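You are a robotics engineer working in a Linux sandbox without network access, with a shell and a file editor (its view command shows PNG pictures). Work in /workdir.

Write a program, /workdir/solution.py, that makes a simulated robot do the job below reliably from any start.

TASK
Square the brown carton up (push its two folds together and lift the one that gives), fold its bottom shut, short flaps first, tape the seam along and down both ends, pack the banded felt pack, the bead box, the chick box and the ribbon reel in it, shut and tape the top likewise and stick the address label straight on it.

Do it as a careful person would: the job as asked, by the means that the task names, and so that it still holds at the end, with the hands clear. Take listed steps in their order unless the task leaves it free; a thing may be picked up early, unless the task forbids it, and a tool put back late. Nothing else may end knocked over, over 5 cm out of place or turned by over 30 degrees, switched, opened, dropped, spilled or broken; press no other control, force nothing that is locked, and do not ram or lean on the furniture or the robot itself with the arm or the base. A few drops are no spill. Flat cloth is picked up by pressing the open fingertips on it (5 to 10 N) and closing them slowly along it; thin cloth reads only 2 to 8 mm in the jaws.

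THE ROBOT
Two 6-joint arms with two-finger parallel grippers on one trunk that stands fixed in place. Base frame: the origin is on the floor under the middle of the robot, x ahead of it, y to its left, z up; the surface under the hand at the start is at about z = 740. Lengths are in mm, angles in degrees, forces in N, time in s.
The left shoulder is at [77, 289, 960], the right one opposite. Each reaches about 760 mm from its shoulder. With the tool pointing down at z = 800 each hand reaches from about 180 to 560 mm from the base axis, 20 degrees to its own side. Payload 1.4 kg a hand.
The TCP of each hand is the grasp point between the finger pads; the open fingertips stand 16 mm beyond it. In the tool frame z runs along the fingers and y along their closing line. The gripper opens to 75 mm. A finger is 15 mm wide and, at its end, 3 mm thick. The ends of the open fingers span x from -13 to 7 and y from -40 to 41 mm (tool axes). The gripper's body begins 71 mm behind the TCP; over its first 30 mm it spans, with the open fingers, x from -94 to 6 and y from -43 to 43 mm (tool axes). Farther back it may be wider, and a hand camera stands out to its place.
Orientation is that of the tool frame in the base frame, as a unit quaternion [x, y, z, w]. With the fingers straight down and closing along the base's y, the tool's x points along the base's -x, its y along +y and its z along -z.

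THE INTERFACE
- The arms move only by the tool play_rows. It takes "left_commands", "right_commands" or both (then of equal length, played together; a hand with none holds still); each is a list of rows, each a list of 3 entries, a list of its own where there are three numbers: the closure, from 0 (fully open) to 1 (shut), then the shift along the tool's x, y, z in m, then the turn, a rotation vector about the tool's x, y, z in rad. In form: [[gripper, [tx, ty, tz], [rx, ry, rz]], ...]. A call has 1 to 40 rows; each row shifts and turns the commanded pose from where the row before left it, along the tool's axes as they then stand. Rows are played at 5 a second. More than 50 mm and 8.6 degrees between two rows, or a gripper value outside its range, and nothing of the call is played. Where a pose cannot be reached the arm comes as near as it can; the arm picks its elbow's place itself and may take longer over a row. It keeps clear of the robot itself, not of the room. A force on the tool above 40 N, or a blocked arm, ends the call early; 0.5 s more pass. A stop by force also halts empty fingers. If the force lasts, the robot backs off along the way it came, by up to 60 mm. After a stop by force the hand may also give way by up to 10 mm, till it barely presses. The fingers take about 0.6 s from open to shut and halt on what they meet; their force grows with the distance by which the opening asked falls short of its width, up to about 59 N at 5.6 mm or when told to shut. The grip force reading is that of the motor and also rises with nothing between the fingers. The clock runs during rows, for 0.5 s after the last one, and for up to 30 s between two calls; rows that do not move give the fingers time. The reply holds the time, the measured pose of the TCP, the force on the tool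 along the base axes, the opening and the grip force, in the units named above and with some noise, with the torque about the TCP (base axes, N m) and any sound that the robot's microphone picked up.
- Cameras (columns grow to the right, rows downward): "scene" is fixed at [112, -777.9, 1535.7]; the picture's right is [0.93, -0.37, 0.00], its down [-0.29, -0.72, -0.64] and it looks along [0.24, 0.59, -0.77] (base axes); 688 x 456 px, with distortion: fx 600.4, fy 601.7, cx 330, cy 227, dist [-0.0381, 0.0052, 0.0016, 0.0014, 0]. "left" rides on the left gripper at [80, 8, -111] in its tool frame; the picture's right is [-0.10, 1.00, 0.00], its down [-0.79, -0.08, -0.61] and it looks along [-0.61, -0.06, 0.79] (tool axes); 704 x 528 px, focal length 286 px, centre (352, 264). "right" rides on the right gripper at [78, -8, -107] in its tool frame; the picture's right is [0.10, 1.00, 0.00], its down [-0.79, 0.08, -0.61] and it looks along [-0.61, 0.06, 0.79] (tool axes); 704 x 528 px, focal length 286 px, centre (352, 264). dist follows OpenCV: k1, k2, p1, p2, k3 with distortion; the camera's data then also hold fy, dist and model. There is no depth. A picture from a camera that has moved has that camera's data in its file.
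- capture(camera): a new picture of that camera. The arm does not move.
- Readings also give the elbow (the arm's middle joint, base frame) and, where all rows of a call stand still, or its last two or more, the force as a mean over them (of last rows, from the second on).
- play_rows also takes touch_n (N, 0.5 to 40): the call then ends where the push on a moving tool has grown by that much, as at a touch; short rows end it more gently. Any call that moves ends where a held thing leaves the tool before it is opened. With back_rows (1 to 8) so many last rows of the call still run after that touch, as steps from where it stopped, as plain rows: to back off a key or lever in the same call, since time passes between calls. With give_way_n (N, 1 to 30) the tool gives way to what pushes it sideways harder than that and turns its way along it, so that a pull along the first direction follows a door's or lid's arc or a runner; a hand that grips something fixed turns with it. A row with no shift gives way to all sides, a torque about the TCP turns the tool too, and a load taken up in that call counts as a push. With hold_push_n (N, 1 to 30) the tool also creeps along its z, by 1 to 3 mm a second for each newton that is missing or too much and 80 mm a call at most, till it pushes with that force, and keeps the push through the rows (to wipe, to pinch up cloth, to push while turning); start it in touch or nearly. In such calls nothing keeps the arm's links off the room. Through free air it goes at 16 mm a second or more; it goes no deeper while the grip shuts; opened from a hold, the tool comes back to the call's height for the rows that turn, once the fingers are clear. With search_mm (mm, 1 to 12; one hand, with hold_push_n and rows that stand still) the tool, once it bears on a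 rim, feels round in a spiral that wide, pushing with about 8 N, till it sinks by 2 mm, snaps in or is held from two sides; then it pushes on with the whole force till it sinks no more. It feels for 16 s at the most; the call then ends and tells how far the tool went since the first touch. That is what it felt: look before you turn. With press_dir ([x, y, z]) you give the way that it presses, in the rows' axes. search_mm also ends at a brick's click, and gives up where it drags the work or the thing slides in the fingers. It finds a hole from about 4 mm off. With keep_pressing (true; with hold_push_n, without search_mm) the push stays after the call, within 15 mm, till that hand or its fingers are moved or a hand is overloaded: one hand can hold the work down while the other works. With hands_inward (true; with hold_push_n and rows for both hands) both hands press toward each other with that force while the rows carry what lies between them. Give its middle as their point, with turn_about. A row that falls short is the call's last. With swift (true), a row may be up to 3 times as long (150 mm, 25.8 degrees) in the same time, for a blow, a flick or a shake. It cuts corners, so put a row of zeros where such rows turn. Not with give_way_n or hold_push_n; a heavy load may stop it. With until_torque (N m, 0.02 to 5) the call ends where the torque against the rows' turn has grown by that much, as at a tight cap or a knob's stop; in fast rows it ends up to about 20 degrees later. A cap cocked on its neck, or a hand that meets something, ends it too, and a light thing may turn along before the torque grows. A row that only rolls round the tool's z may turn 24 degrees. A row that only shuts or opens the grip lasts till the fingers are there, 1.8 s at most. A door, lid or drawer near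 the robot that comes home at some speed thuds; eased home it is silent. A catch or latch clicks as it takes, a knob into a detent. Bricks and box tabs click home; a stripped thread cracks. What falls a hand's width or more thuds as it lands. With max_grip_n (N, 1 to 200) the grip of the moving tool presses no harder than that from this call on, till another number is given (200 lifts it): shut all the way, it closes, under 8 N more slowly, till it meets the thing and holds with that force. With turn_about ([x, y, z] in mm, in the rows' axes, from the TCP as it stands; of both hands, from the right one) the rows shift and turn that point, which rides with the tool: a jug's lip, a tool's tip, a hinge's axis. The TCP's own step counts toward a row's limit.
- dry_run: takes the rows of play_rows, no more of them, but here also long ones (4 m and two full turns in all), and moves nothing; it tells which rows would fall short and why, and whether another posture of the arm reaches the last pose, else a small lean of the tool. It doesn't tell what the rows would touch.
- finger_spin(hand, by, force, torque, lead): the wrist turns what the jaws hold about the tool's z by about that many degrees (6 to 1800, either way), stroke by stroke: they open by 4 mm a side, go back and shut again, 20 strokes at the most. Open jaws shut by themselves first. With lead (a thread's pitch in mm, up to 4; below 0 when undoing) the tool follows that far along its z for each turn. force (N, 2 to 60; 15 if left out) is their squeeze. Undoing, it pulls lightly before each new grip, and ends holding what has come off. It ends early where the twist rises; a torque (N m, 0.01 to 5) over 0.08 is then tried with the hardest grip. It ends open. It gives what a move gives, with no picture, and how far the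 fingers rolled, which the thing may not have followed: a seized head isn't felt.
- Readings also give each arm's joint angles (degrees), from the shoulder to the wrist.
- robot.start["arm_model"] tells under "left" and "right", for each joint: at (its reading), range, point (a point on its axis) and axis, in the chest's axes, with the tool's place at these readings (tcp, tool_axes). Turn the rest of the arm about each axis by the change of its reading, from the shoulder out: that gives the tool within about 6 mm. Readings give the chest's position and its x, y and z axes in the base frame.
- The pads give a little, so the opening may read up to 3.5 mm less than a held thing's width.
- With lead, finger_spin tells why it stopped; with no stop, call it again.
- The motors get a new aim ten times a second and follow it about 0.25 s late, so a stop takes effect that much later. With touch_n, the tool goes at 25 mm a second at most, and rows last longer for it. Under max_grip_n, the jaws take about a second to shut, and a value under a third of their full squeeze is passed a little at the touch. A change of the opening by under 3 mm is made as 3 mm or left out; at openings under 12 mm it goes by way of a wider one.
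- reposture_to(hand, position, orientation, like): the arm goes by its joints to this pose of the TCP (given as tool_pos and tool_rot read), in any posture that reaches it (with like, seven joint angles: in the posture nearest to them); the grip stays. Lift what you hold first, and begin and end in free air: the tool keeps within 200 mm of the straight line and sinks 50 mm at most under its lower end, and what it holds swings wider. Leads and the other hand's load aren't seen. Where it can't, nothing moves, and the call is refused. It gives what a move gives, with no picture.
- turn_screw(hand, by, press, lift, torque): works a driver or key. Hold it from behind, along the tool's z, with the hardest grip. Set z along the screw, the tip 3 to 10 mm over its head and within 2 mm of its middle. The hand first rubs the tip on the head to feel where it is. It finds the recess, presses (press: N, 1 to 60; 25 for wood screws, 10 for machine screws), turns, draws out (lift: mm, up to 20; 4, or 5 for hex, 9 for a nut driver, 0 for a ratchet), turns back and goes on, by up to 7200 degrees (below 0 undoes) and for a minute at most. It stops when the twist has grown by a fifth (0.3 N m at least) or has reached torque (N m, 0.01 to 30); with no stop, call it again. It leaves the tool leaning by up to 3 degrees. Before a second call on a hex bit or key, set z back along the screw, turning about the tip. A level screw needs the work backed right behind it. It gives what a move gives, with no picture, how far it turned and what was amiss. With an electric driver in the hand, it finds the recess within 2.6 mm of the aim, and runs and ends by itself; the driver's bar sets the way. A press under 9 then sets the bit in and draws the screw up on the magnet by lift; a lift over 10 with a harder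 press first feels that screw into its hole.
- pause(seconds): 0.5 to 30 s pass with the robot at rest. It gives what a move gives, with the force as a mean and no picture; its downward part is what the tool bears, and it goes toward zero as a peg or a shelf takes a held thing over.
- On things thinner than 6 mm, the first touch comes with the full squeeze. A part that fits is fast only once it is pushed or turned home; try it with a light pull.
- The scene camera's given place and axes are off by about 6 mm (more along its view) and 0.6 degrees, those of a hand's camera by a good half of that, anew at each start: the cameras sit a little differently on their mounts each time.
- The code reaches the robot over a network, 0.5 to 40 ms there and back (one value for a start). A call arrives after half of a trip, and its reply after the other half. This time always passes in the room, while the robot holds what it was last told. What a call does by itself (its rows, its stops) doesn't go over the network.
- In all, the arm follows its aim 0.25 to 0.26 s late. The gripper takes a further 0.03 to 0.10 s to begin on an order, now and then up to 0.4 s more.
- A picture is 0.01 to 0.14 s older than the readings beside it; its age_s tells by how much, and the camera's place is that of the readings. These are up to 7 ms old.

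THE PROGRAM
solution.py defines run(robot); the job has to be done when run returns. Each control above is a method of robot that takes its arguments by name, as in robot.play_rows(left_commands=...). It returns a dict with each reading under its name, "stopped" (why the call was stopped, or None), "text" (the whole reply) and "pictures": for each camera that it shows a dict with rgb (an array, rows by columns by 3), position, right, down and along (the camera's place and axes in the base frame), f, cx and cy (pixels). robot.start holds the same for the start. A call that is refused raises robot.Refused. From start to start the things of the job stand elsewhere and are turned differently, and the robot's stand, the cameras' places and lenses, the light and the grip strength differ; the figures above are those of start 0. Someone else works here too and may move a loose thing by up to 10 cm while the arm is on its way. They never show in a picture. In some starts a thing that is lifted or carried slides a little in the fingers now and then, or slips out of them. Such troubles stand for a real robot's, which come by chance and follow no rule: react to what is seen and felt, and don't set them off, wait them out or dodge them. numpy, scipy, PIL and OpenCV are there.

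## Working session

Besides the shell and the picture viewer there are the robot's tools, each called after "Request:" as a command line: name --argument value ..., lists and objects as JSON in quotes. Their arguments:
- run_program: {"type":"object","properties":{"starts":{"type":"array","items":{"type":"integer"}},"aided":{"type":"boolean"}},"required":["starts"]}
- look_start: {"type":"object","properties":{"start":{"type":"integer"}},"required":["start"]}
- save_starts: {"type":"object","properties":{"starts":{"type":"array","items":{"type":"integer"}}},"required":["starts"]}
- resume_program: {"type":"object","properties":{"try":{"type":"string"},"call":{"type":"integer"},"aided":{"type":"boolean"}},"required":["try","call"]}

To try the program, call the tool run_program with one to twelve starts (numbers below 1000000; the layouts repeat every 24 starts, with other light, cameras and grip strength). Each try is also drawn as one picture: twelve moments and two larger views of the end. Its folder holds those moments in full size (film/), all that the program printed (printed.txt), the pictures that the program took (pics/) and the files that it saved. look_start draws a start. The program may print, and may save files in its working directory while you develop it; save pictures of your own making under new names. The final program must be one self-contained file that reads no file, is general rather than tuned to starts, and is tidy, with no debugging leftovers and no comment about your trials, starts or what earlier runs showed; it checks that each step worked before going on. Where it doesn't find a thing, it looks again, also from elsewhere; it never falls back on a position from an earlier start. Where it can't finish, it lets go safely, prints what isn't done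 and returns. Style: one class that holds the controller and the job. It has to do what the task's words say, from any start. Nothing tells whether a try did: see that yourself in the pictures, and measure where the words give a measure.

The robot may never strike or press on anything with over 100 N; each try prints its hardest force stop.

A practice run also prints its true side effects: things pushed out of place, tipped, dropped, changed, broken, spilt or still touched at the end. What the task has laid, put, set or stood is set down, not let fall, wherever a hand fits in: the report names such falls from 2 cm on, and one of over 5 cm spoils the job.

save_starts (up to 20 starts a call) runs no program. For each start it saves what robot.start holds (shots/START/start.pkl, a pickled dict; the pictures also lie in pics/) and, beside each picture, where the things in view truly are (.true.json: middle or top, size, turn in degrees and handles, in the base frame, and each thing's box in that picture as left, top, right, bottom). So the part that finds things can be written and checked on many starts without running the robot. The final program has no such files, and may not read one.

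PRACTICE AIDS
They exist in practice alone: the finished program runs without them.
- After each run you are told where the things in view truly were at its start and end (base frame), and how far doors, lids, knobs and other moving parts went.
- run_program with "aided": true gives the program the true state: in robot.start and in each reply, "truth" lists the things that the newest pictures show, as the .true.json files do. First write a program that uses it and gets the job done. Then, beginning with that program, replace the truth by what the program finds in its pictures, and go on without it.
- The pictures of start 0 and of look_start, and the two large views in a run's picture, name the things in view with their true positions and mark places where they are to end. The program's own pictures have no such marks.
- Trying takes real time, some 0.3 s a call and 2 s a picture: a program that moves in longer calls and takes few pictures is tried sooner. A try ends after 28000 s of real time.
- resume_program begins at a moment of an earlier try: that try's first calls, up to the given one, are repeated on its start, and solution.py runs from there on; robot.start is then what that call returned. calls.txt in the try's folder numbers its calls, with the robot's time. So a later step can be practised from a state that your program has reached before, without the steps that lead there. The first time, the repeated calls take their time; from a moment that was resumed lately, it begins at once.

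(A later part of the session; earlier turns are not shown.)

View /workdir/v/lay.png

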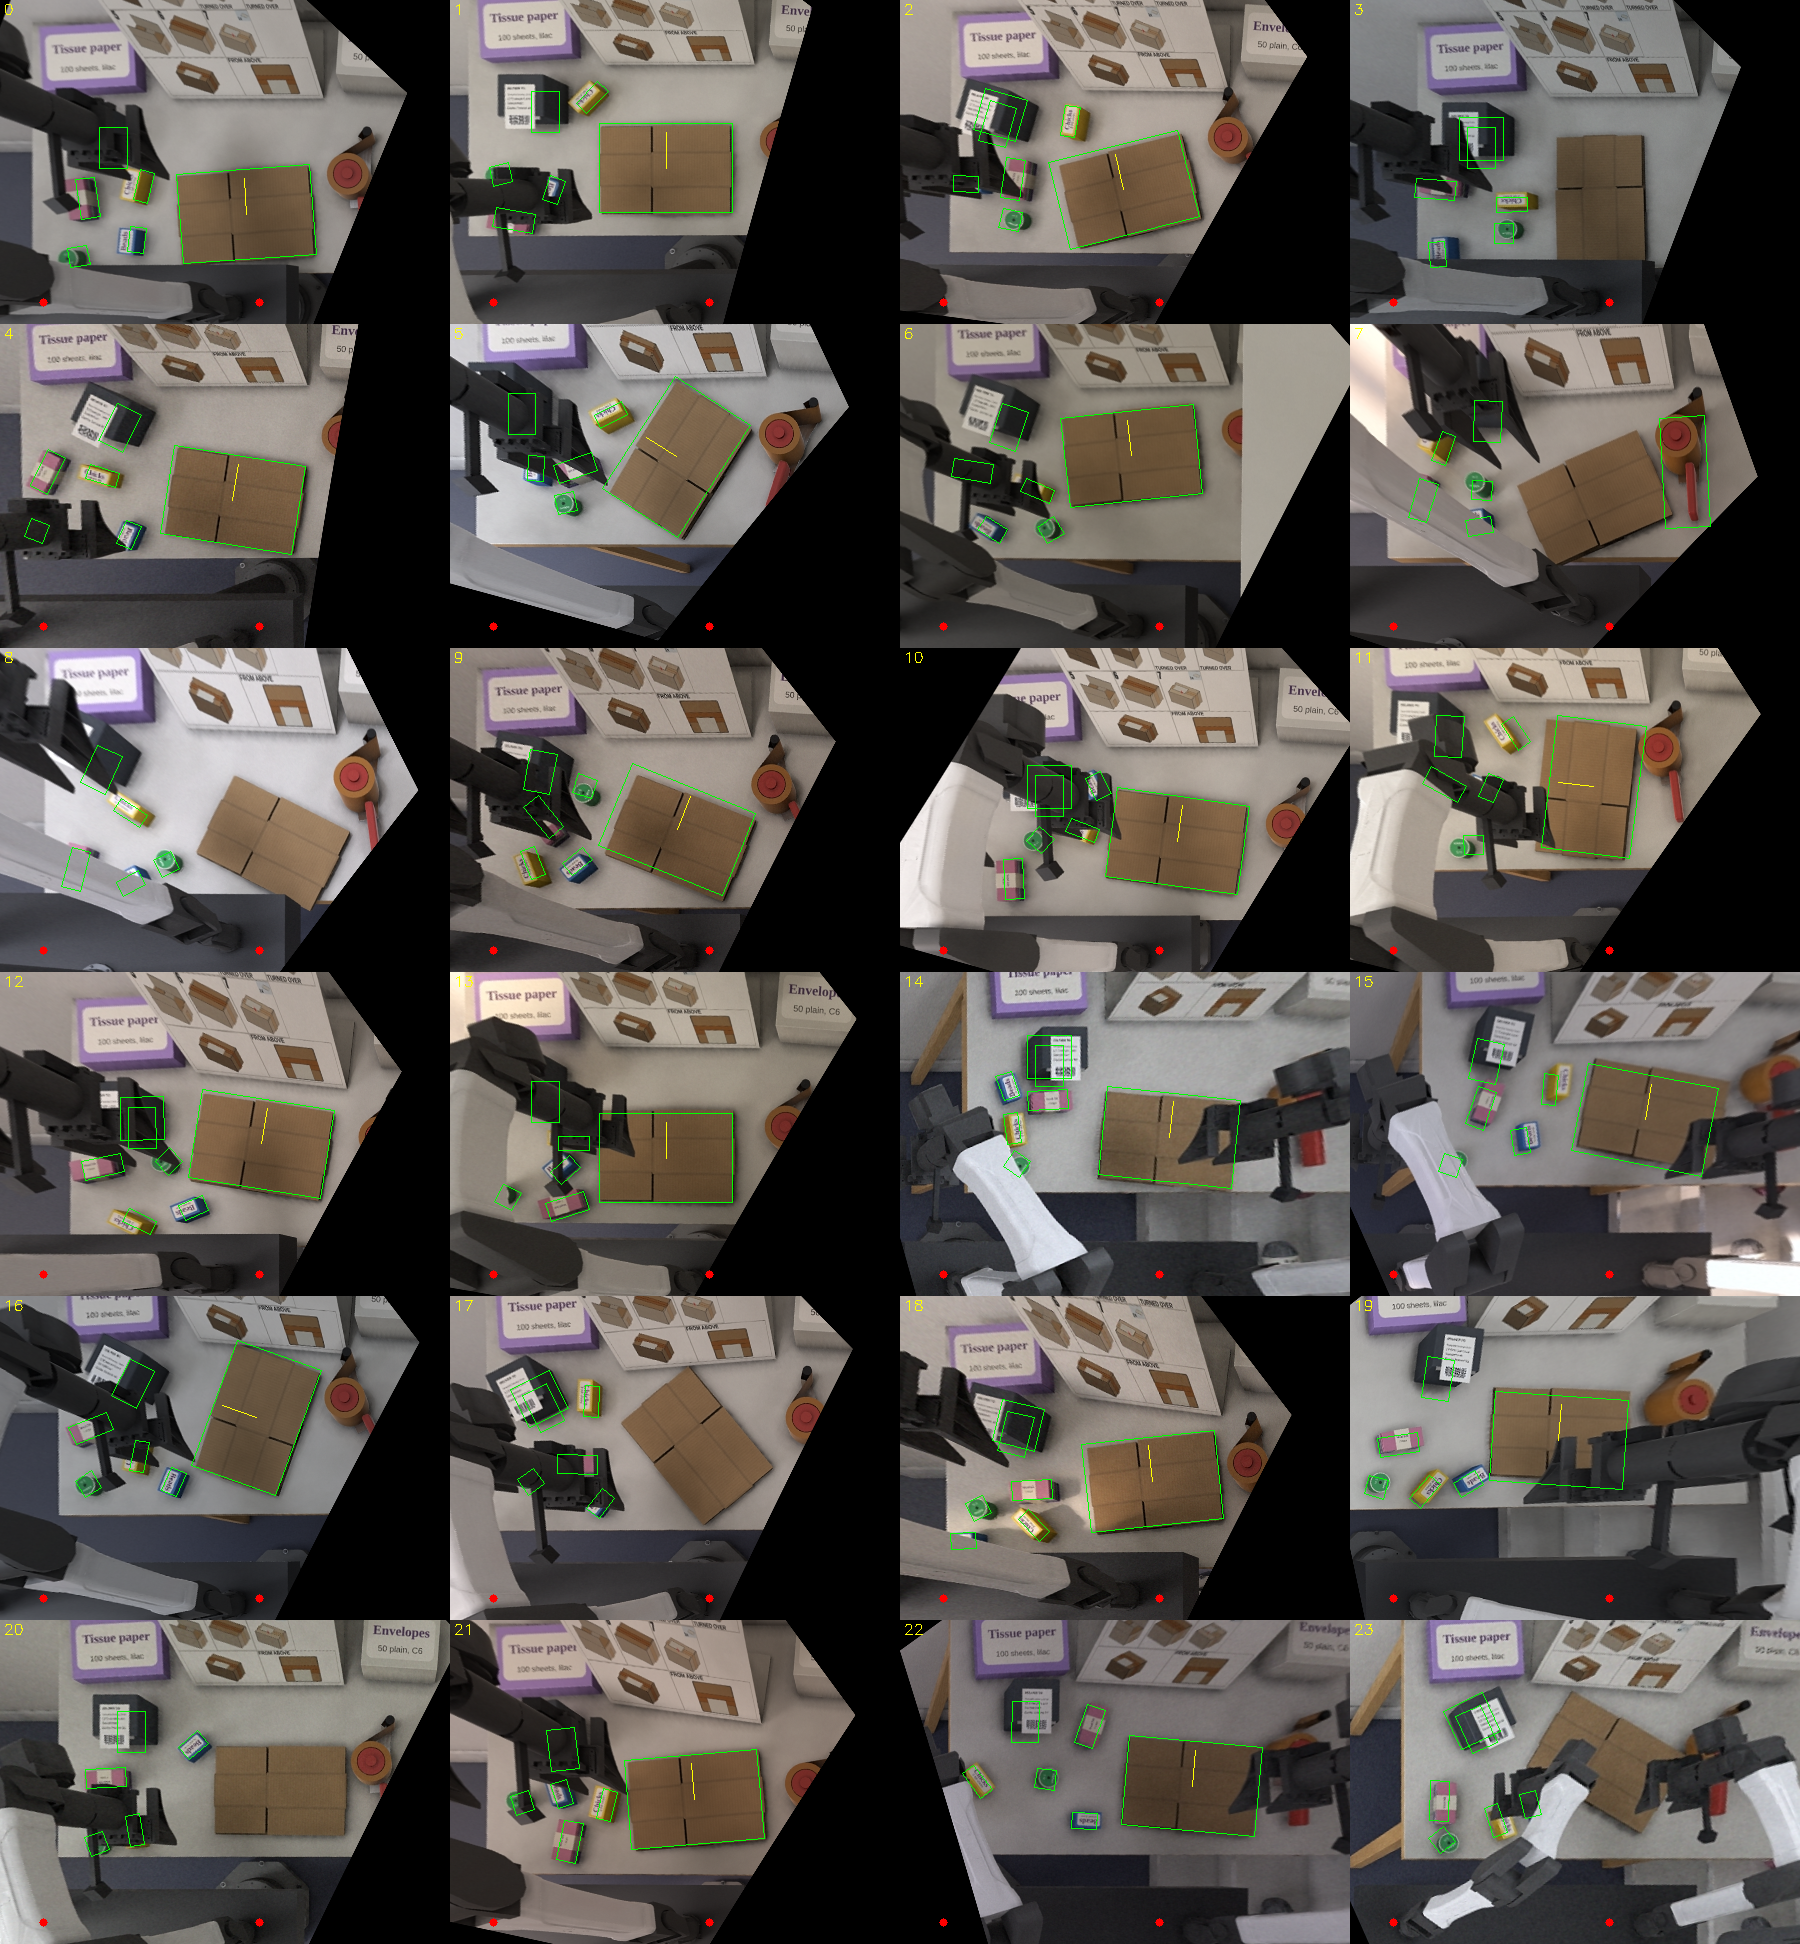

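```bash
cd /workdir; cat > /tmp/l1.py <<'E'
import json,glob,pickle,numpy as np
names=set()
for s in range(24):
    T={t['name']:t for j in sorted(glob.glob('shots/%d/pics/*.true.json'%s)) for t in json.load(open(j))['things']}
    r=pickle.load(open('shots/%d/start.pkl'%s,'rb')); sc=r['pictures']['scene']; names|=set(T)
    def p(k):
        t=[v for n,v in T.items() if (k in n and 'spare' not in n and k!='brown carton' or n==k) and 'centre' in v]
        return '%4.0f %4.0f %4.0f|'%(*t[0]['centre'][:2],t[0]['yaw']) if t else ' '*14+'|'
    print('%2d'%s,*[p(k) for k in('brown carton','felt','bead','chick','reel','address','leaflet','tissue','envel')],sep='')
print([n for n in names if 'carton' not in n])
print([T[n] for n in T if 'carton' not in n and ('leaf' in n or 'tiss' in n or 'label' in n)])
E
python3 /tmp/l1.py
```

```text
 0 300 -190  -86| 349  176 -172| 233   40   -6| 382   21  -13| 187  201  100| 488  105  -90|              |              |              |
 1 433 -105  -90| 288  242   80| 372  131  160| 629   25  136| 415  279  103| 588  155  -90|              |              |              |
 2 355 -129  -76| 403  106   -8| 389  236  -91| 563  -53  -10| 288  113   78| 555  149 -106|              |              |              |
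 3              | 374  183   85| 194  177    4| 331  -30   91| 252   -7   90| 488   55  -90|              |              |              |
 4 422 -153  -99| 489  286  -27| 314   62  156| 478  135 -107| 326  317 -111| 611   87 -117|              |              |              |
 5 468 -168  -33| 499   71  109| 498  181   -4| 647  -27  117| 402   99  102| 651  220  -90|              |              |              |
 6 526 -149  -84| 492  219 -100| 328  162   57| 436   37 -113| 327    1 -147| 613  117 -108|              |              |              |
 7              | 409  217  163| 338   60  -82| 555  160  -20| 438   53   87| 630   37  -92|              |              |              |
 8              | 285  208  165| 245   56  -61| 441   57 -123| 299  -43   27| 562  138 -115|              |              |              |
 9 424 -142 -112| 430  159   39| 307   66  129| 303  190   21| 516   45  161| 556  169 -101|              |              |              |
10 374 -277  -98| 258  103 -178| 517 -132   26| 393  -88 -112| 366   30  -42| 488    5  -90|              |              |              |
11 440 -248   -7| 520  158 -119| 511   28  -23| 663  -40   34| 353   76  -89| 654  144  -93|              |              |              |
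12 434 -232  -99| 359  135  -78| 245 -118  112| 207   32   64| 374  -50  134| 467   25  -89|              |              |              |
13 383 -105  -90| 249   94  108| 350  100  -49| 423   76  -90| 273  259 -118| 538  155  -90|              |              |              |
14 448 -254  -96| 545    8  -87| 583  121   19| 466  107    8| 367   96  146| 638    5  -90|              |              |              |
15 504 -326 -101| 522   56  160| 429  -54    8| 573 -135  174| 362  141   72| 652   41 -103|              |              |              |
16 491 -267  -20| 532  167  -68| 384  -63  158| 454   33  -11| 377  174  122| 656   50 -117|              |              |              |
17              | 432   65   89| 324    1  -38| 607   26  177| 384  195  126| 590  160  -64|              |              |              |
18 377 -207  -84| 361   54  -86| 220  243   93| 263   48   44| 311  202  116| 516   98 -104|              |              |              |
19 503  -85  -94| 486  285  -82| 377   92  120| 356  211  140| 369  346  164| 669  175  -98|              |              |              |
20              | 460  125   93| 552 -117  131| 316   45 -170| 279  151  -70| 588   55  -90|              |              |              |
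21 395 -184  -85| 284   87  -11| 418  108 -162| 385  -16  -13| 392  219  -72| 540  106  -83|              |              |              |
22 445 -317  -95| 603 -108  -18| 342  -93   87| 451  205 -143| 458   15  172| 617   71  -91|              |              |              |
23              | 398  172   -2| 387  -82 -166| 343   15 -161| 288  165  129| 596   69  -65|              |              |              |
['banded felt pack', 'address label', 'ribbon reel', 'red tape gun', 'bead box', 'chick box', 'label feeder']
[{'name': 'address label', 'centre': [596.0, 69.0, 815.0], 'size': [76.0, 114.0, 0.0], 'yaw': -65.0, 'tilt': 0, 'foot_top_z': [814.0, 816.0], 'box': [229, 247, 271, 271]}, {'name': 'label feeder', 'centre': [619.0, 80.0, 777.0], 'size': [120.0, 118.0, 75.0], 'yaw': -65.0, 'tilt': 0, 'foot_top_z': [740.0, 815.0], 'box': [218, 241, 262, 291]}]
```

```bash
cd /workdir; python3 - <<'E'
import re
s=open('src/20_carton.py').read()
old=s[s.index('def pinch_knot'):s.index('def standing')]
new='''def pinch_knot(box, name, inward, depth, force, blocks):
    """A knot at which the jaws straddle an end wall and its folded flap, off the middle, where the hand has room."""
    middle, out, _ = crease(box, name)
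    tilts = (0,) if depth >= 0 else (-16, -8, 0, 8, 16)
    tilt, lean, side, along = combinations(tilts, (-16, -8, 0, 8, 16), (1, -1), (5, 15, 25, 35))
    across = times(side, np.cross(Z, out))
    fingers = times(sin(lean), across) + times(sin(tilt), out) - times(cos(lean) * cos(tilt), Z)
    return dict(place=middle - inward * out - depth * Z + times(along, across), force=-force * Z, blocks=blocks,
                axes=frame(fingers, across), dislike=(np.abs(lean) + np.abs(tilt)) / 20)


'''
open('src/20_carton.py','w').write(s.replace(old,new))
E
cat > /tmp/scan.py <<'E'
import sys; sys.path.insert(0,'/workdir')
from x3 import *
g=Dev(None,None,at=(74,131)); gh=g.gun_in_hand
class S(Packer):
    def arrive(s,ways,*a): s.cost=max(s.cost,*[w.get('cost',0) for w in ways.values()])
    def follow(s,*a,**k): pass
    def track(s,*a,**k): pass
    def call(s,*a,**k): pass
    def travel(s,*a,**k): pass
    def lift_off(s,*a,**k): pass
    def angles(s,h): return PARKED
    def roll(s,lane,along,height,tilt,into=None,push=0,**k):
        c,B=lane['box']; q=s.gun_aim(c+B@vec(along,0,height),B@rolling(tilt),B@(0*Z if into is None else into*push)); s.m=min(s.m,margin(q)); s.gap=min(s.gap,s.clearance('right',q,s.surroundings('carton')))
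        lane['heard']=['rip']+(['snap'] if tilt==-31 else [])
s=S(g.robot); s.gun_in_hand=gh
z=float(sys.argv[1])
for az in map(int,sys.argv[2:]):
  print('az',az)
  for y in(-50,-90,-130,-170,-210):
    out=[]
    for x in(340,370,400,430):
        b=upright(*standing((x,y),az,z)); o=''
        for f in(lambda:s.fold_short(b,8),lambda:s.crease_short(b),lambda:s.fold_long(b),lambda:s.tape(b)):
            s.cost=0; s.m=99; s.gap=99; s.load['right']=np.zeros((0,4))
            if len(o)==9: s.load['right']=np.column_stack([gh[0]+GUN_BALLS[:,:3]@gh[1].T,GUN_BALLS[:,3]]); s.opening['right']=22
            try: f(); o+='%3.0f'%min(s.cost,99)
            except Trouble as e: o+='  x' if 'hold the flaps' not in str(e) else '  h'
        out.append(o+' m%3.0f g%3.0f'%(s.m,s.gap))
    print('%4d'%y,' | '.join(out),flush=True)
E
export OMP_NUM_THREADS=1; (python3 /tmp/scan.py 124 125 140 155 > /tmp/o1 2>&1 &) ; python3 /tmp/scan.py 50 125 140 155 > /tmp/o2 2>&1; sleep 20; cat /tmp/o1 /tmp/o2
```

```text
az 125
Traceback (most recent call last):
  File "/tmp/scan.py", line 29, in <module>
    print('%4d'%y,' | '.join(out),flush=True)
    ~~~~~^^^^^^^^^^^^^^^^^^^^^^^^^^^^^^^^^^^^
  File "/workdir/dev.py", line 7, in print
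    def print(*a,**k): builtins.print(*a,**k,file=_log,flush=True)
                       ~~~~~~~~~~~~~~^^^^^^^^^^^^^^^^^^^^^^^^^^^^^
TypeError: print() got multiple values for keyword argument 'flush'
az 125
Traceback (most recent call last):
  File "/tmp/scan.py", line 29, in <module>
    print('%4d'%y,' | '.join(out),flush=True)
    ~~~~~^^^^^^^^^^^^^^^^^^^^^^^^^^^^^^^^^^^^
  File "/workdir/dev.py", line 7, in print
    def print(*a,**k): builtins.print(*a,**k,file=_log,flush=True)
                       ~~~~~~~~~~~~~~^^^^^^^^^^^^^^^^^^^^^^^^^^^^^
TypeError: print() got multiple values for keyword argument 'flush'
```

```bash
cd /workdir; sed -i 's/,flush=True)$/)/' /tmp/scan.py; export OMP_NUM_THREADS=1; python3 /tmp/scan.py 124 125 140 155 > /tmp/o1 2>&1 & python3 /tmp/scan.py 50 125 140 155 > /tmp/o2 2>&1; wait; cat /tmp/o1 /tmp/o2
```

```text
az 125
 -50  10  8 21  x m 26 g 90 |  10  9 16  x m 29 g 94 |  10  9 22  x m 33 g 99 |   7 11 25  x m 37 g 99
 -90  10  9 21  x m 26 g 91 |  10  9 20  x m 30 g 96 |  10  9 23  x m 34 g 99 |   7 11 28  x m 38 g 99
-130  10  9 20  9 m 13 g 65 |  10 10 20  x m 31 g 97 |  10 11 33  x m 35 g 99 |   8 18 22  x m 40 g 99
-170   8 11 21  7 m 13 g 64 |   8 16 17 10 m 18 g 65 |   8  x 20  x m 36 g 99 |   9  x 27  x m 37 g 99
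-210   8 34 17  9 m 12 g 64 |   8  x 19 12 m 19 g 64 |   8  x 35  x m 29 g 99 |   8  x 45  x m 31 g 99
az 140
 -50  12  9 20  6 m 22 g 63 |  11  9 20  6 m 27 g 63 |   7 11 20  7 m 32 g 71 |   7 14 21  9 m 37 g 87
 -90  13 10 20  6 m 21 g 63 |  12  9 17  6 m 26 g 62 |   8 10 21  6 m 32 g 70 |   9 12 19  6 m 35 g 85
-130  13 11 17  6 m 19 g 62 |  13 11 19  6 m 26 g 62 |  10 11 19  6 m 27 g 68 |   9 17 25  7 m 28 g 84
-170  13 11 19  6 m 18 g 62 |  10 17 19  6 m 20 g 62 |  11 21 32  8 m 19 g 68 |   9  x 17  8 m 20 g 83
-210  10 19 19  8 m 15 g 63 |  11  x 32  8 m 14 g 62 |   9  x 17  8 m 13 g 67 |  10  x 18  x m 19 g 99
az 155
 -50  17 13 19  6 m 27 g 50 |  12 16 19  6 m 26 g 63 |  16 18 20  6 m 25 g 72 |  20 19 21  6 m 25 g 90
 -90  14 17 19  6 m 20 g 50 |  14 25 19  6 m 18 g 62 |  12 26 21  6 m 18 g 71 |  17 55 15  6 m 18 g 89
-130  14 24 20  6 m 14 g 49 |  15 33 20  6 m 12 g 62 |  18 36 15  6 m 11 g 70 |  13 92 18  7 m 11 g 88
-170  15 27 15  6 m 10 g 49 |  16  x 15  8 m  8 g 62 |  12  x 18  8 m  7 g 70 |  14 40 19  8 m  7 g 89
-210  12 35 13  9 m  9 g 50 |  14 38 19  9 m  6 g 55 |  11  x 16 13 m  5 g 60 |  13  x 16  x m 11 g 81
az 125
 -50   9  8 18  x m 26 g 17 |   9  8 13 15 m 17 g  2 |   9  8 15  x m 33 g 47 |   9  8 21  x m 37 g 47
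 -90   9  8 19  9 m 13 g-10 |   9  8 15 10 m 18 g  0 |   9  8 19 11 m 22 g 27 |  10  8 23  x m 38 g 43
-130   9  8 21  6 m 13 g-10 |  10  8 20  7 m 18 g -1 |  10  8 21  9 m 23 g 26 |  10  9 33  x m 32 g 40
-170  10  8 20  6 m 13 g-10 |  10  8 21  6 m 18 g -3 |  10 10 34  9 m 23 g 24 |   8 12 41  x m 26 g 38
-210  10 10 22  6 m 12 g-10 |   8 12 32  9 m 15 g -4 |   8  x 19 14 m 17 g 22 |   8  x 36  x m 20 g 38
az 140
 -50  13  8 13  6 m 22 g-12 |  11  8 15  6 m 27 g-10 |  10  8 19  6 m 32 g 14 |   6  9 20  6 m 33 g 35
 -90  16  8 13  6 m 21 g-12 |  12  8 19  6 m 23 g-11 |  11  8 20  6 m 25 g 12 |  10  9 29  6 m 27 g 34
-130  17  9 20  6 m 16 g-12 |  13  9 20  6 m 16 g-12 |  11  9 25  6 m 17 g 11 |  11 10 19  6 m 19 g 32
-170  13 10 20  6 m  9 g-12 |  13 11 16  6 m  9 g-12 |  10 12 19  6 m 10 g 10 |  10 12 22  6 m 11 g 31
-210  13 12 17  6 m  4 g-11 |  10 11 19  6 m  3 g-12 |  10 26 30  7 m  2 g  9 |   8  x 17  8 m  3 g 30
az 155
 -50  17 10 13  6 m 17 g-13 |  17 12 13  6 m 17 g -9 |  12 15 18  6 m 18 g 14 |  12 17 19  6 m 18 g 23
 -90  17 11 13  6 m 10 g-14 |  17 14 14  6 m  9 g-10 |  17 18 19  6 m  9 g 13 |  15 26 20  6 m  9 g 22
-130  17 13 18  6 m  3 g-13 |  14 17 20  6 m  1 g-11 |  14 23 19  6 m  0 g 12 |  15 33 28  6 m  1 g 22
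-170  13 17 20  6 m -4 g-13 |  14 21 20  6 m -7 g-11 |  14 31 15  6 m -8 g 12 |  12 29 15  6 m -7 g 22
-210  14 21 13  6 m -7 g-10 |  14 19 15  8 m-11 g-10 |  11 25 15  8 m-12 g 14 |  12  x 18  8 m-12 g 27
```

```bash
cd /workdir; sed -i 's/WORK=((415,-95),140)/WORK=((400,-100),140)/' solution.py; time ./fk.sh 70 | grep -v tau | grep -v BOX
```

```text
real	0m11.530s
user	0m10.251s
sys	0m2.215s
```

Request:
resume_program --try "023_start1" --call 16 --aided true

```text
start 1: the program ran to its end; ended at 199 s after 70 calls; force stops 0; side effects: post carton back is still touched; post carton back bottom is still touched; post gun is still touched; post carton front bottom is still touched; picture: runs/075_start1/film.png
truly, at the start (base frame, mm): brown carton middle [433.0, -105.0, 742.0], turned -90.0 degrees; banded felt pack middle [288.0, 242.0, 753.0], turned 80.0 degrees; brown carton inside top [391.0, -105.0, 818.0], turned -90.0 degrees; bead box middle [372.0, 131.0, 754.0], turned 160.0 degrees; chick box middle [629.0, 25.0, 757.0], turned 136.0 degrees; ribbon reel middle [415.0, 279.0, 752.0], turned 103.0 degrees; address label middle [588.0, 155.0, 815.0], turned -90.0 degrees; brown carton left bottom flap middle [351.0, -70.0, 748.0], turned to 0.0 degrees (shut 90.0, open 0.0); brown carton front bottom flap middle [347.0, -105.0, 742.0], turned to 0.0 degrees (shut 90.0, open 0.0); brown carton left wall middle [433.0, -70.0, 748.0], turned to 2.0 degrees (shut 90.0, open 0.0); brown carton back bottom flap middle [347.0, -255.0, 751.0], turned to 0.0 degrees (shut 90.0, open 0.0); brown carton back wall middle [433.0, -255.0, 751.0], turned to 178.0 degrees (shut 90.0, open 0.0); brown carton right bottom flap middle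 [351.0, -290.0, 744.0], turned to -0.0 degrees (shut 90.0, open 0.0); brown carton left top flap middle [515.0, -70.0, 748.0], turned to 0.0 degrees (shut 90.0, open 0.0); brown carton front top flap middle [519.0, -105.0, 742.0], turned to 0.0 degrees (shut 90.0, open 0.0); brown carton right wall middle [433.0, -290.0, 744.0], turned to 2.0 degrees (shut 90.0, open 0.0)
truly, at the end (base frame, mm): brown carton middle [305.0, 99.0, 869.0], turned -123.0 degrees; banded felt pack middle [288.0, 242.0, 753.0], turned 80.0 degrees; brown carton inside top [373.0, 53.0, 901.0], turned -123.0 degrees; bead box middle [376.0, 112.0, 762.0], turned 167.0 degrees; chick box middle [629.0, 25.0, 757.0], turned 136.0 degrees; ribbon reel middle [415.0, 279.0, 752.0], turned 103.0 degrees; address label middle [588.0, 155.0, 815.0], turned -90.0 degrees; brown carton back bottom flap middle [445.0, 6.0, 934.0], turned to -5.5 degrees (shut 90.0, open 0.0); red tape gun middle [340.0, -69.0, 1081.0], turned 51.0 degrees; brown carton back wall middle [435.0, 20.0, 849.0], turned to 89.3 degrees (shut 90.0, open 0.0); brown carton front bottom flap middle [341.0, 73.0, 911.0], turned to 91.3 degrees (shut 90.0, open 0.0); brown carton left bottom flap middle [413.0, 117.0, 901.0], turned to 102.4 degrees (shut 90.0, open 0.0); brown carton right bottom flap middle [317.0, -44.0, 933.0], turned to 3.1 degrees (shut 90.0, open 0.0); brown carton left wall middle [431.0, 153.0, 868.0], turned to 90.7 degrees (shut 90.0, open 0.0); brown carton back top flap middle [410.0, 43.0, 775.0], turned to 38.4 degrees (shut 90.0, open 0.0); brown carton right wall middle [310.0, -35.0, 851.0], turned to 90.7 degrees (shut 90.0, open 0.0)
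truly, parts that move: brown carton left bottom flap turns from 90 (shut) to 0 (open) degrees: 0 at the start, 0 to 149.7 on the way, 102.4 at the end; brown carton front bottom flap turns from 90 (shut) to 0 (open) degrees: 0 at the start, -2.4 to 91.4 on the way, 91.3 at the end; brown carton left wall turns from 90 (shut) to 0 (open) degrees: 2 at the start, 2 to 96.4 on the way, 90.7 at the end; brown carton back bottom flap turns from 90 (shut) to 0 (open) degrees: 0 at the start, -17.7 to 0 on the way, -5.5 at the end; brown carton back wall turns from 90 (shut) to 0 (open) degrees: 178 at the start, 83.6 to 178 on the way, 89.3 at the end; brown carton right bottom flap turns from 90 (shut) to 0 (open) degrees: -0 at the start, -49.4 to 58.3 on the way, 3.1 at the end; brown carton left top flap turns from 90 (shut) to 0 (open) degrees: 0 at the start, 0 to 0 on the way, -0 at the end; brown carton front top flap turns from 90 (shut) to 0 (open) degrees: 0 at the start, -2.9 to 2.9 on the way, -0.2 at the end
```

```bash
cd /workdir; cut -c1-200 runs/075_start1/log.txt | head -40
```

```text
no state
 16  41.4 BOX [432 -106 819] az91 x[0.02 -1.00 -0.00]z[1.00 0.02 -0.00] rw:85
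 24  61.1 BOX [397 -92 864] az139  bbf:-3 rw:76
 35  81.2 BOX [390 -86 864] az142  bbf:-6 fbf:-2 lbf:55 rbf:31 rw:92
 45 116.0 BOX [390 -83 864] az138  bbf:-5 fbf:-1 lbf:91 rbf:30 rw:89
 59 151.2 BOX [402 2 873] az57 x[-0.54 -0.84 -0.06]z[-0.35 0.29 -0.89] bbf:-5 btf:34 fbf:3 lbf:90 rbf:-34 rtf:-54 rw:90
k1 [-0 -6 23][1 -1 -5]  73 176.8 BOX [388 9 865] az60 x[-0.50 -0.86 -0.12]z[-0.18 0.24 -0.95] bbf:-5 fbf:11 lbf:90 rbf:-25 rw:87
k2 [3 6 -6][0 -2 -8]  74 178.9 BOX [373 28 859] az60 x[-0.50 -0.86 -0.07]z[-0.08 0.13 -0.99] bbf:-5 btf:38 fbf:51 lbf:90 rbf:-25 rw:92
k3 [4 16 -31][-1 -1 -7]  75 180.4 BOX [367 37 861] az60 x[-0.50 -0.87 -0.03]z[-0.04 0.06 -1.00] bbf:-8 btf:34 fbf:82 lbf:90 rbf:-25 rw:92
k4 [4 14 -30][-2 -1 -8]  76 181.5 BOX [368 35 861] az60 x[-0.50 -0.86 -0.04]z[-0.05 0.07 -1.00] bbf:-7 btf:34 fbf:88 lbf:90 rbf:-25 rw:92
 78 188.6 -145  -5  -3 at [-150 -36 9] tau-2 F [-0.2 -0.5 -0.6] sh [0 0 0] slip [-1 -2 2] box [12 46 -12] 60 bbf:-7 btf:34 fbf:89 lbf:90 rbf:-23 rw:92 gap113
 79 189.6 -134  -5  -3 at [-128 -39 8] tau0 F [-1.1 -0.2 0.1] sh [0 0 0] slip [-0 -1 2] box [12 46 -12] 60 bbf:-7 btf:34 fbf:89 lbf:90 rbf:-12 rw:92 gap100
 80 191.3 -125  -5  -3 at [-124 -35 4] tau0 F [1.8 0.1 1.7] sh [12 0 0] slip [-4 1 0] box [18 46 -11] 60 bbf:-7 btf:34 fbf:90 lbf:90 rbf:-10 rw:92 gap95
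 81 192.8 -125  -5  -3 at [-119 -36 6] tau-1 F [3.5 0.4 2.7] sh [12 0 0] slip [-4 3 0] box [26 46 -12] 61 bbf:-7 btf:34 fbf:90 lbf:90 rbf:-6 rw:92 gap86
 82 193.9 -125  -5  -3 at [-115 -35 5] tau0 F [4.6 0.8 4.4] sh [12 0 0] slip [-8 5 -1] box [26 46 -12] 61 bbf:-7 btf:34 fbf:90 lbf:90 rbf:-6 rw:92 gap84
 83 195.4 -125  12  -3 at [-108 -40 26] tau2 F [3.0 2.2 7.1] sh [12 0 0] slip [-3 6 0] box [35 46 -12] 62 bbf:-7 btf:34 fbf:90 lbf:90 rbf:-9 rw:92 gap75
 84 196.8 -125  30  -3 at [-108 -42 42] tau3 F [1.3 4.6 11.5] sh [12 0 0] slip [-2 6 1] box [47 47 -12] 62 bbf:-6 btf:34 fbf:90 lbf:90 rbf:-9 rw:92 gap69
 85 198.1 -125  43  -3 at [-83 -62 117] tau16 F [-0.7 7.0 10.4] sh [12 0 0] slip [2 2 1] box [63 47 -12] 61 bbf:-6 btf:35 fbf:91 lbf:103 rbf:29 rw:91 gap35
  !! 86  {'right hand out of reach, approached as far as the arm can': 'row 4 (row 4: joint 4 at its end (1 is at the shoulder); short by 7.0 mm and 3.0 degrees)'}
Traceback (most recent call last):
  File "/workdir/dev.py", line 114, in run
    try: f(robot)
         ~^^^^^^^
  File "solution.py", line 13, in run
    g.take_gun(gun2); g.mem['gun2']=gun2; g.mem['gun0']=gun; g.watch=1; g.tape(b); g.watch=0; g.lay_gun(gun2); b=box('s5')
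                                                                        ~~~~~~^^^
  File "/workdir/core.py", line 887, in tape
    self.roll(lane, -wall, height, -3, X, push)
    ~~~~~~~~~^^^^^^^^^^^^^^^^^^^^^^^^^^^^^^^^^^
  File "/workdir/dev.py", line 102, in roll
    super().roll(lane,along,height,tilt,*a,**k)
    ~~~~~~~~~~~~^^^^^^^^^^^^^^^^^^^^^^^^^^^^^^^
  File "/workdir/core.py", line 834, in roll
    raise Trouble("the tape gun was stopped")
dev.Trouble: the tape gun was stopped
```

View /workdir/runs/075_start1/film.png

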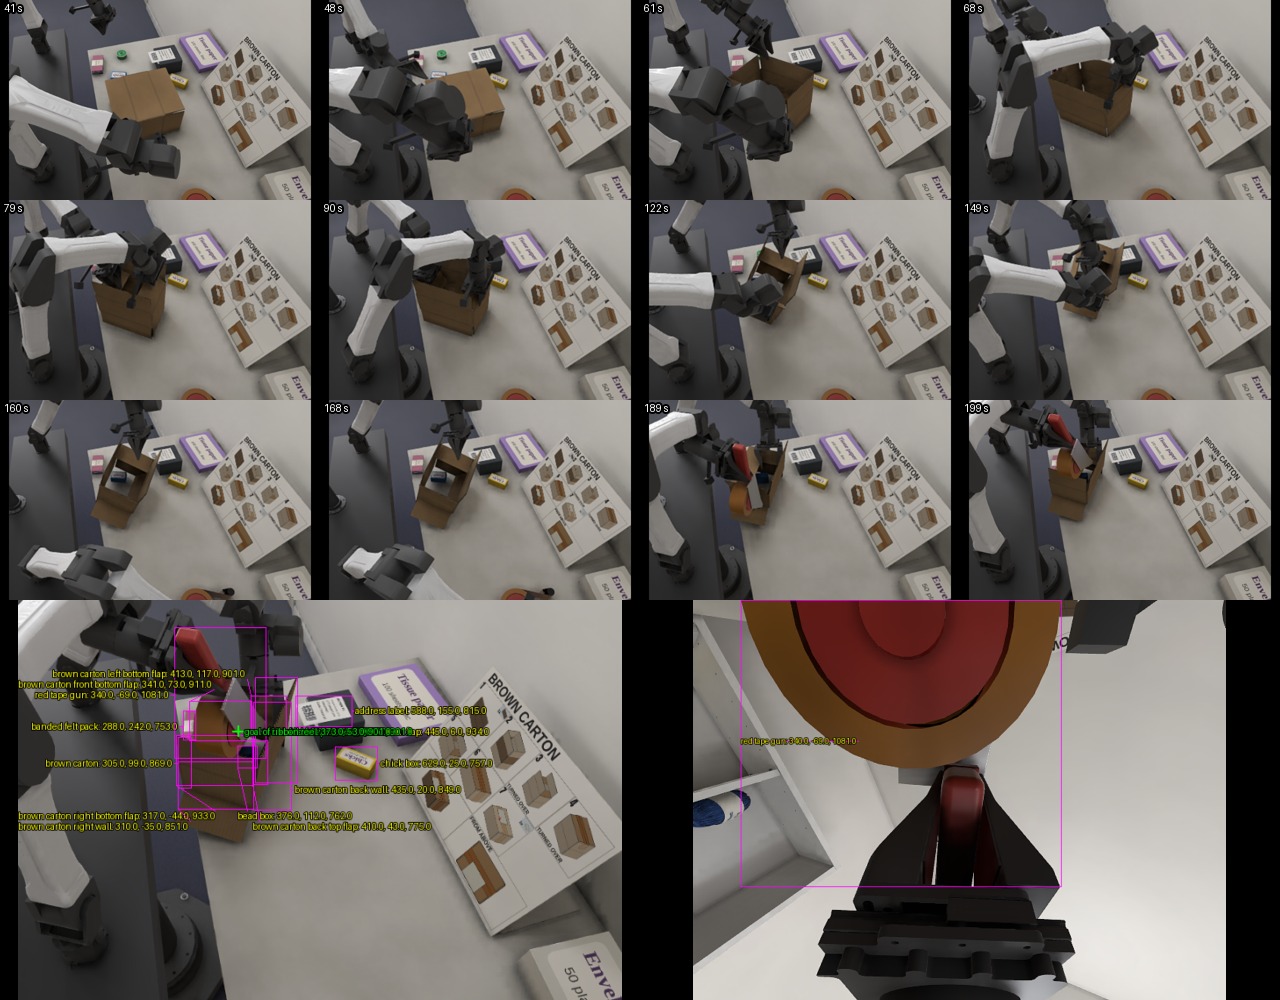

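```bash
cd /workdir; sed -n '15,27p' runs/075_start1/calls.txt | cut -c1-100; cat > solution.py <<'E'
import sys; sys.path.insert(0,'/workdir')
from x3 import *
@guarded
def run(robot):
    g=Dev(robot,CAL1,at=(75,24)); explain(g)
    def box(n=None): b=g.show(n); return upright(*b)
    old=g.arrive
    def arrive(W,*a): rep(g,W); old(W,*a)
    g.arrive=arrive; b=box(); print(g.true_skew()); g.watch=2; g.fold_short(b,g.true_skew())
E
./fk.sh 30 | head -8
```

```text
15 41.4 s pause
16 41.4 s capture
17 43.0 s play_rows
18 48.0 s play_rows
19 50.7 s play_rows
20 52.0 s play_rows
21 58.1 s play_rows
22 59.6 s play_rows
23 61.1 s play_rows
24 61.1 s capture
25 66.1 s play_rows
26 67.8 s play_rows
27 69.1 s play_rows
 24  61.1 BOX [397 -92 864] az139  bbf:-3 rw:76
14.300064543399037
   right cost 9.7 margin 14 z [0.33 0.38 -0.87] [0.33 0.38 -0.87] x [-0.57 -0.66 -0.50] [-0.57 -0.66 -0.50] steps [8 0 0 0 0 0 0 0 0 8 0]
   left cost 4.0 margin 15 z [0.59 -0.28 -0.75] [0.51 -0.21 -0.84] x [-0.56 -0.82 -0.13] [-0.57 -0.81 -0.15] steps [8 0 0 0 0 0 0 0 0 0 0]
k1 [0 -0 -0][-0 -0 0] [1 -0 -0][-0 0 0]  26  66.3 BOX [397 -92 864] az139  bbf:-3 rw:76
k2 [-6 4 -0][-0 -0 -0] [5 -4 4][-0 0 0]  27  67.4 BOX [397 -92 864] az139  bbf:-3 rw:76
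k3 [-9 5 -2][-0 -0 0] [5 -4 4][-0 0 0]  28  68.3 BOX [397 -92 864] az139  bbf:-3 rw:76
k4 [-16 7 -8][-0 -0 0] [6 -3 -0][-0 0 0]  29  69.4 BOX [397 -92 864] az139  bbf:-3 rw:76
```

Request:
resume_program --try "075_start1" --call 24 --aided true

```text
start 1: the program ran to its end; ended at 82 s after 13 calls; force stops 0; side effects: none; picture: runs/076_start1/film.png
truly, at the start (base frame, mm): brown carton middle [433.0, -105.0, 742.0], turned -90.0 degrees; banded felt pack middle [288.0, 242.0, 753.0], turned 80.0 degrees; brown carton inside top [391.0, -105.0, 818.0], turned -90.0 degrees; bead box middle [372.0, 131.0, 754.0], turned 160.0 degrees; chick box middle [629.0, 25.0, 757.0], turned 136.0 degrees; ribbon reel middle [415.0, 279.0, 752.0], turned 103.0 degrees; address label middle [588.0, 155.0, 815.0], turned -90.0 degrees; brown carton left bottom flap middle [351.0, -70.0, 748.0], turned to 0.0 degrees (shut 90.0, open 0.0); brown carton front bottom flap middle [347.0, -105.0, 742.0], turned to 0.0 degrees (shut 90.0, open 0.0); brown carton left wall middle [433.0, -70.0, 748.0], turned to 2.0 degrees (shut 90.0, open 0.0); brown carton back bottom flap middle [347.0, -255.0, 751.0], turned to 0.0 degrees (shut 90.0, open 0.0); brown carton back wall middle [433.0, -255.0, 751.0], turned to 178.0 degrees (shut 90.0, open 0.0); brown carton right bottom flap middle [351.0, -290.0, 744.0], turned to -0.0 degrees (shut 90.0, open 0.0); brown carton left top flap middle [515.0, -70.0, 748.0], turned to 0.0 degrees (shut 90.0, open 0.0); brown carton front top flap middle [519.0, -105.0, 742.0], turned to 0.0 degrees (shut 90.0, open 0.0); brown carton right wall middle [433.0, -290.0, 744.0], turned to 2.0 degrees (shut 90.0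, open 0.0)
truly, at the end (base frame, mm): brown carton middle [350.0, -150.0, 864.0], turned -38.0 degrees; banded felt pack middle [288.0, 242.0, 753.0], turned 80.0 degrees; brown carton inside top [396.0, -89.0, 906.0], turned -38.0 degrees; bead box middle [372.0, 131.0, 754.0], turned 160.0 degrees; chick box middle [629.0, 25.0, 757.0], turned 136.0 degrees; ribbon reel middle [415.0, 279.0, 752.0], turned 103.0 degrees; address label middle [588.0, 155.0, 815.0], turned -90.0 degrees; brown carton right bottom flap middle [460.0, -139.0, 934.0], turned to 46.7 degrees (shut 90.0, open 0.0); brown carton left bottom flap middle [331.0, -37.0, 930.0], turned to 55.1 degrees (shut 90.0, open 0.0); brown carton front bottom flap middle [349.0, -150.0, 950.0], turned to -1.5 degrees (shut 90.0, open 0.0); brown carton back bottom flap middle [440.0, -21.0, 950.0], turned to -5.5 degrees (shut 90.0, open 0.0); brown carton right wall middle [483.0, -155.0, 864.0], turned to 92.4 degrees (shut 90.0, open 0.0); brown carton left wall middle [305.0, -19.0, 864.0], turned to 92.4 degrees (shut 90.0, open 0.0); brown carton back wall middle [438.0, -24.0, 864.0], turned to 87.6 degrees (shut 90.0, open 0.0); brown carton right top flap middle [482.0, -155.0, 782.0], turned to 0.0 degrees (shut 90.0, open 0.0); brown carton left top flap middle [305.0, -19.0, 782.0], turned to -0.0 degrees (shut 90.0, open 0.0)
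truly, parts that move: brown carton left bottom flap turns from 90 (shut) to 0 (open) degrees: 0 at the start, 0 to 99.8 on the way, 55.1 at the end; brown carton front bottom flap turns from 90 (shut) to 0 (open) degrees: 0 at the start, -2.9 to 0.5 on the way, -1.5 at the end; brown carton left wall turns from 90 (shut) to 0 (open) degrees: 2 at the start, 2 to 96 on the way, 92.4 at the end; brown carton back bottom flap turns from 90 (shut) to 0 (open) degrees: 0 at the start, -17.7 to 0 on the way, -5.5 at the end; brown carton back wall turns from 90 (shut) to 0 (open) degrees: 178 at the start, 84 to 178 on the way, 87.6 at the end; brown carton right bottom flap turns from 90 (shut) to 0 (open) degrees: -0 at the start, -0 to 87 on the way, 46.7 at the end; brown carton left top flap turns from 90 (shut) to 0 (open) degrees: 0 at the start, 0 to 0 on the way, -0 at the end; brown carton front top flap turns from 90 (shut) to 0 (open) degrees: 0 at the start, -2.4 to 0 on the way, -2.4 at the end
```

```bash
cd /workdir; cut -c1-200 $(./last.sh)/log.txt | head -40
```

```text
 24  61.1 BOX [397 -92 864] az139  bbf:-3 rw:76
14.300064543399037
   right cost 9.7 margin 14 z [0.33 0.38 -0.87] [0.33 0.38 -0.87] x [-0.57 -0.66 -0.50] [-0.57 -0.66 -0.50] steps [8 0 0 0 0 0 0 0 0 8 0]
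   left cost 4.0 margin 15 z [0.59 -0.28 -0.75] [0.51 -0.21 -0.84] x [-0.56 -0.82 -0.13] [-0.57 -0.81 -0.15] steps [8 0 0 0 0 0 0 0 0 0 0]
k1 [-2 1 1][-0 0 -0] [-2 3 -1][-0 -0 -0]  26  67.9 BOX [398 -92 864] az139  bbf:-3 rw:76
k2 [-1 -1 -4][-1 0 1] [-1 -2 -1][0 -0 0]  27  69.0 BOX [398 -92 864] az140  bbf:-3 lbf:2 rbf:2 rw:79
k3 [1 0 -3][-2 1 1] [-3 -1 -1][2 -1 -0]  28  70.2 BOX [395 -89 864] az141  bbf:-3 lbf:8 rbf:5 rw:94
k4 [2 -3 -1][-3 2 -1] [-3 2 -1][3 -3 -2]  29  71.5 BOX [393 -87 864] az141  bbf:-3 lbf:23 rbf:14 rw:96
k5 [6 -7 4][-3 4 -3] [-2 3 -4][3 -2 -3]  30  72.6 BOX [393 -87 864] az141  bbf:-3 lbf:42 rbf:23 rw:96
k6 [4 -5 4][-2 3 -5] [-1 5 -3][2 -2 -4]  31  73.8 BOX [394 -86 864] az141  bbf:-6 fbf:-3 lbf:58 rbf:46 rw:96
k7 [11 -3 12][-2 4 -8] [-3 4 0][2 -3 -6]  32  74.9 BOX [394 -86 864] az142  bbf:-6 fbf:-2 lbf:74 rbf:56 rw:94
k8 [10 2 14][-1 3 -10] [-3 4 -10][0 -0 -3]  33  76.1 BOX [396 -85 864] az143  bbf:-6 fbf:-2 ftf:-2 lbf:100 rbf:74 rw:92
k9 [5 1 -4][-2 -1 1] [-2 1 -7][-0 1 1]  35  79.9 BOX [394 -86 864] az142  bbf:-6 fbf:-2 lbf:73 rbf:69 rw:92
k10 [-1 -1 -6][-1 -1 2] [-2 2 -6][-0 0 1]  36  81.0 BOX [394 -87 864] az143  bbf:-6 fbf:-2 lbf:55 rbf:47 rw:92
k11 [-3 -1 -4][-1 -1 1] [-3 3 -8][-1 1 2]  37  82.1 BOX [394 -87 864] az143  bbf:-6 fbf:-2 lbf:55 rbf:47 rw:92
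```

```bash
cd /workdir; cat > /tmp/c1.py <<'E'
import sys; sys.path.insert(0,'/workdir')
from x3 import *
for call in(30,31,32,33):
    g=Dev(None,CAL1,at=(76,call)); g.fresh={x['name'] for x in g.reading['truth']}; b=upright(*g.true_box())
    for h in SIDE:
        c,r=g.balls(h,g.angles(h),30); bl=open_carton(b,{'far':-5,'near':-2}); gap=block_gaps(c,bl)-r; loc=hand_balls(30); o=np.argsort(gap)[:2]
        mid,out,_=crease(b,h); t=g.pose(h,None,TIP)[0]-mid
        print(call,h,[(f0(loc[i]) if i<len(loc) else i,round(gap[i])) for i in o],'tip in',f0([-t@out,t[2],t@np.cross(Z,out)]),'tool z',f2(b[1].T@g.pose(h)[1][:,2]),g.flaps())
E
python3 /tmp/c1.py; ls runs/076_start1/film; python3 tile.py o 3 0.9 $(ls runs/076_start1/film/*.png | sed -n '6,11p' | sed 's/$/:150,100,560,400/')
```

```text
30 left [('[-81 28 -56 14]', 31), ('[-6 28 -56 14]', 41)] tip in [55 47 20] tool z [0.52 0.16 -0.84] bbf:-3 lbf:42 rbf:23 rw:96
30 right [('[88 0 -119 24]', 40), ('[-27 20 -8 5]', 49)] tip in [36 51 17] tool z [-0.06 0.51 -0.86] bbf:-3 lbf:42 rbf:23 rw:96
31 left [('[-81 28 -56 14]', 23), ('[-6 28 -56 14]', 39)] tip in [65 35 19] tool z [0.51 0.17 -0.84] bbf:-6 fbf:-3 lbf:58 rbf:46 rw:96
31 right [('[88 0 -119 24]', 32), ('[62 0 -119 10]', 40)] tip in [50 38 17] tool z [-0.08 0.50 -0.86] bbf:-6 fbf:-3 lbf:58 rbf:46 rw:96
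32 left [('[-81 28 -56 14]', 20), ('[-81 -28 -56 14]', 33)] tip in [70 21 21] tool z [0.52 0.16 -0.84] bbf:-6 fbf:-2 lbf:74 rbf:56 rw:94
32 right [('[88 0 -119 24]', 24), ('[62 0 -119 10]', 29)] tip in [53 30 21] tool z [-0.05 0.53 -0.84] bbf:-6 fbf:-2 lbf:74 rbf:56 rw:94
33 left [('[45 0 -119 10]', 17), ('[-81 28 -56 14]', 17)] tip in [71 -3 23] tool z [0.51 0.14 -0.85] bbf:-6 fbf:-2 ftf:-2 lbf:100 rbf:74 rw:92
33 right [('[45 0 -119 10]', 18), ('[62 0 -119 10]', 19)] tip in [60 17 22] tool z [-0.06 0.54 -0.84] bbf:-6 fbf:-2 ftf:-2 lbf:100 rbf:74 rw:92
00_41s.png
01_48s.png
02_48s.png
03_58s.png
04_61s.png
05_61s.png
06_66s.png
07_66s.png
08_71s.png
09_79s.png
10_79s.png
11_82s.png
```

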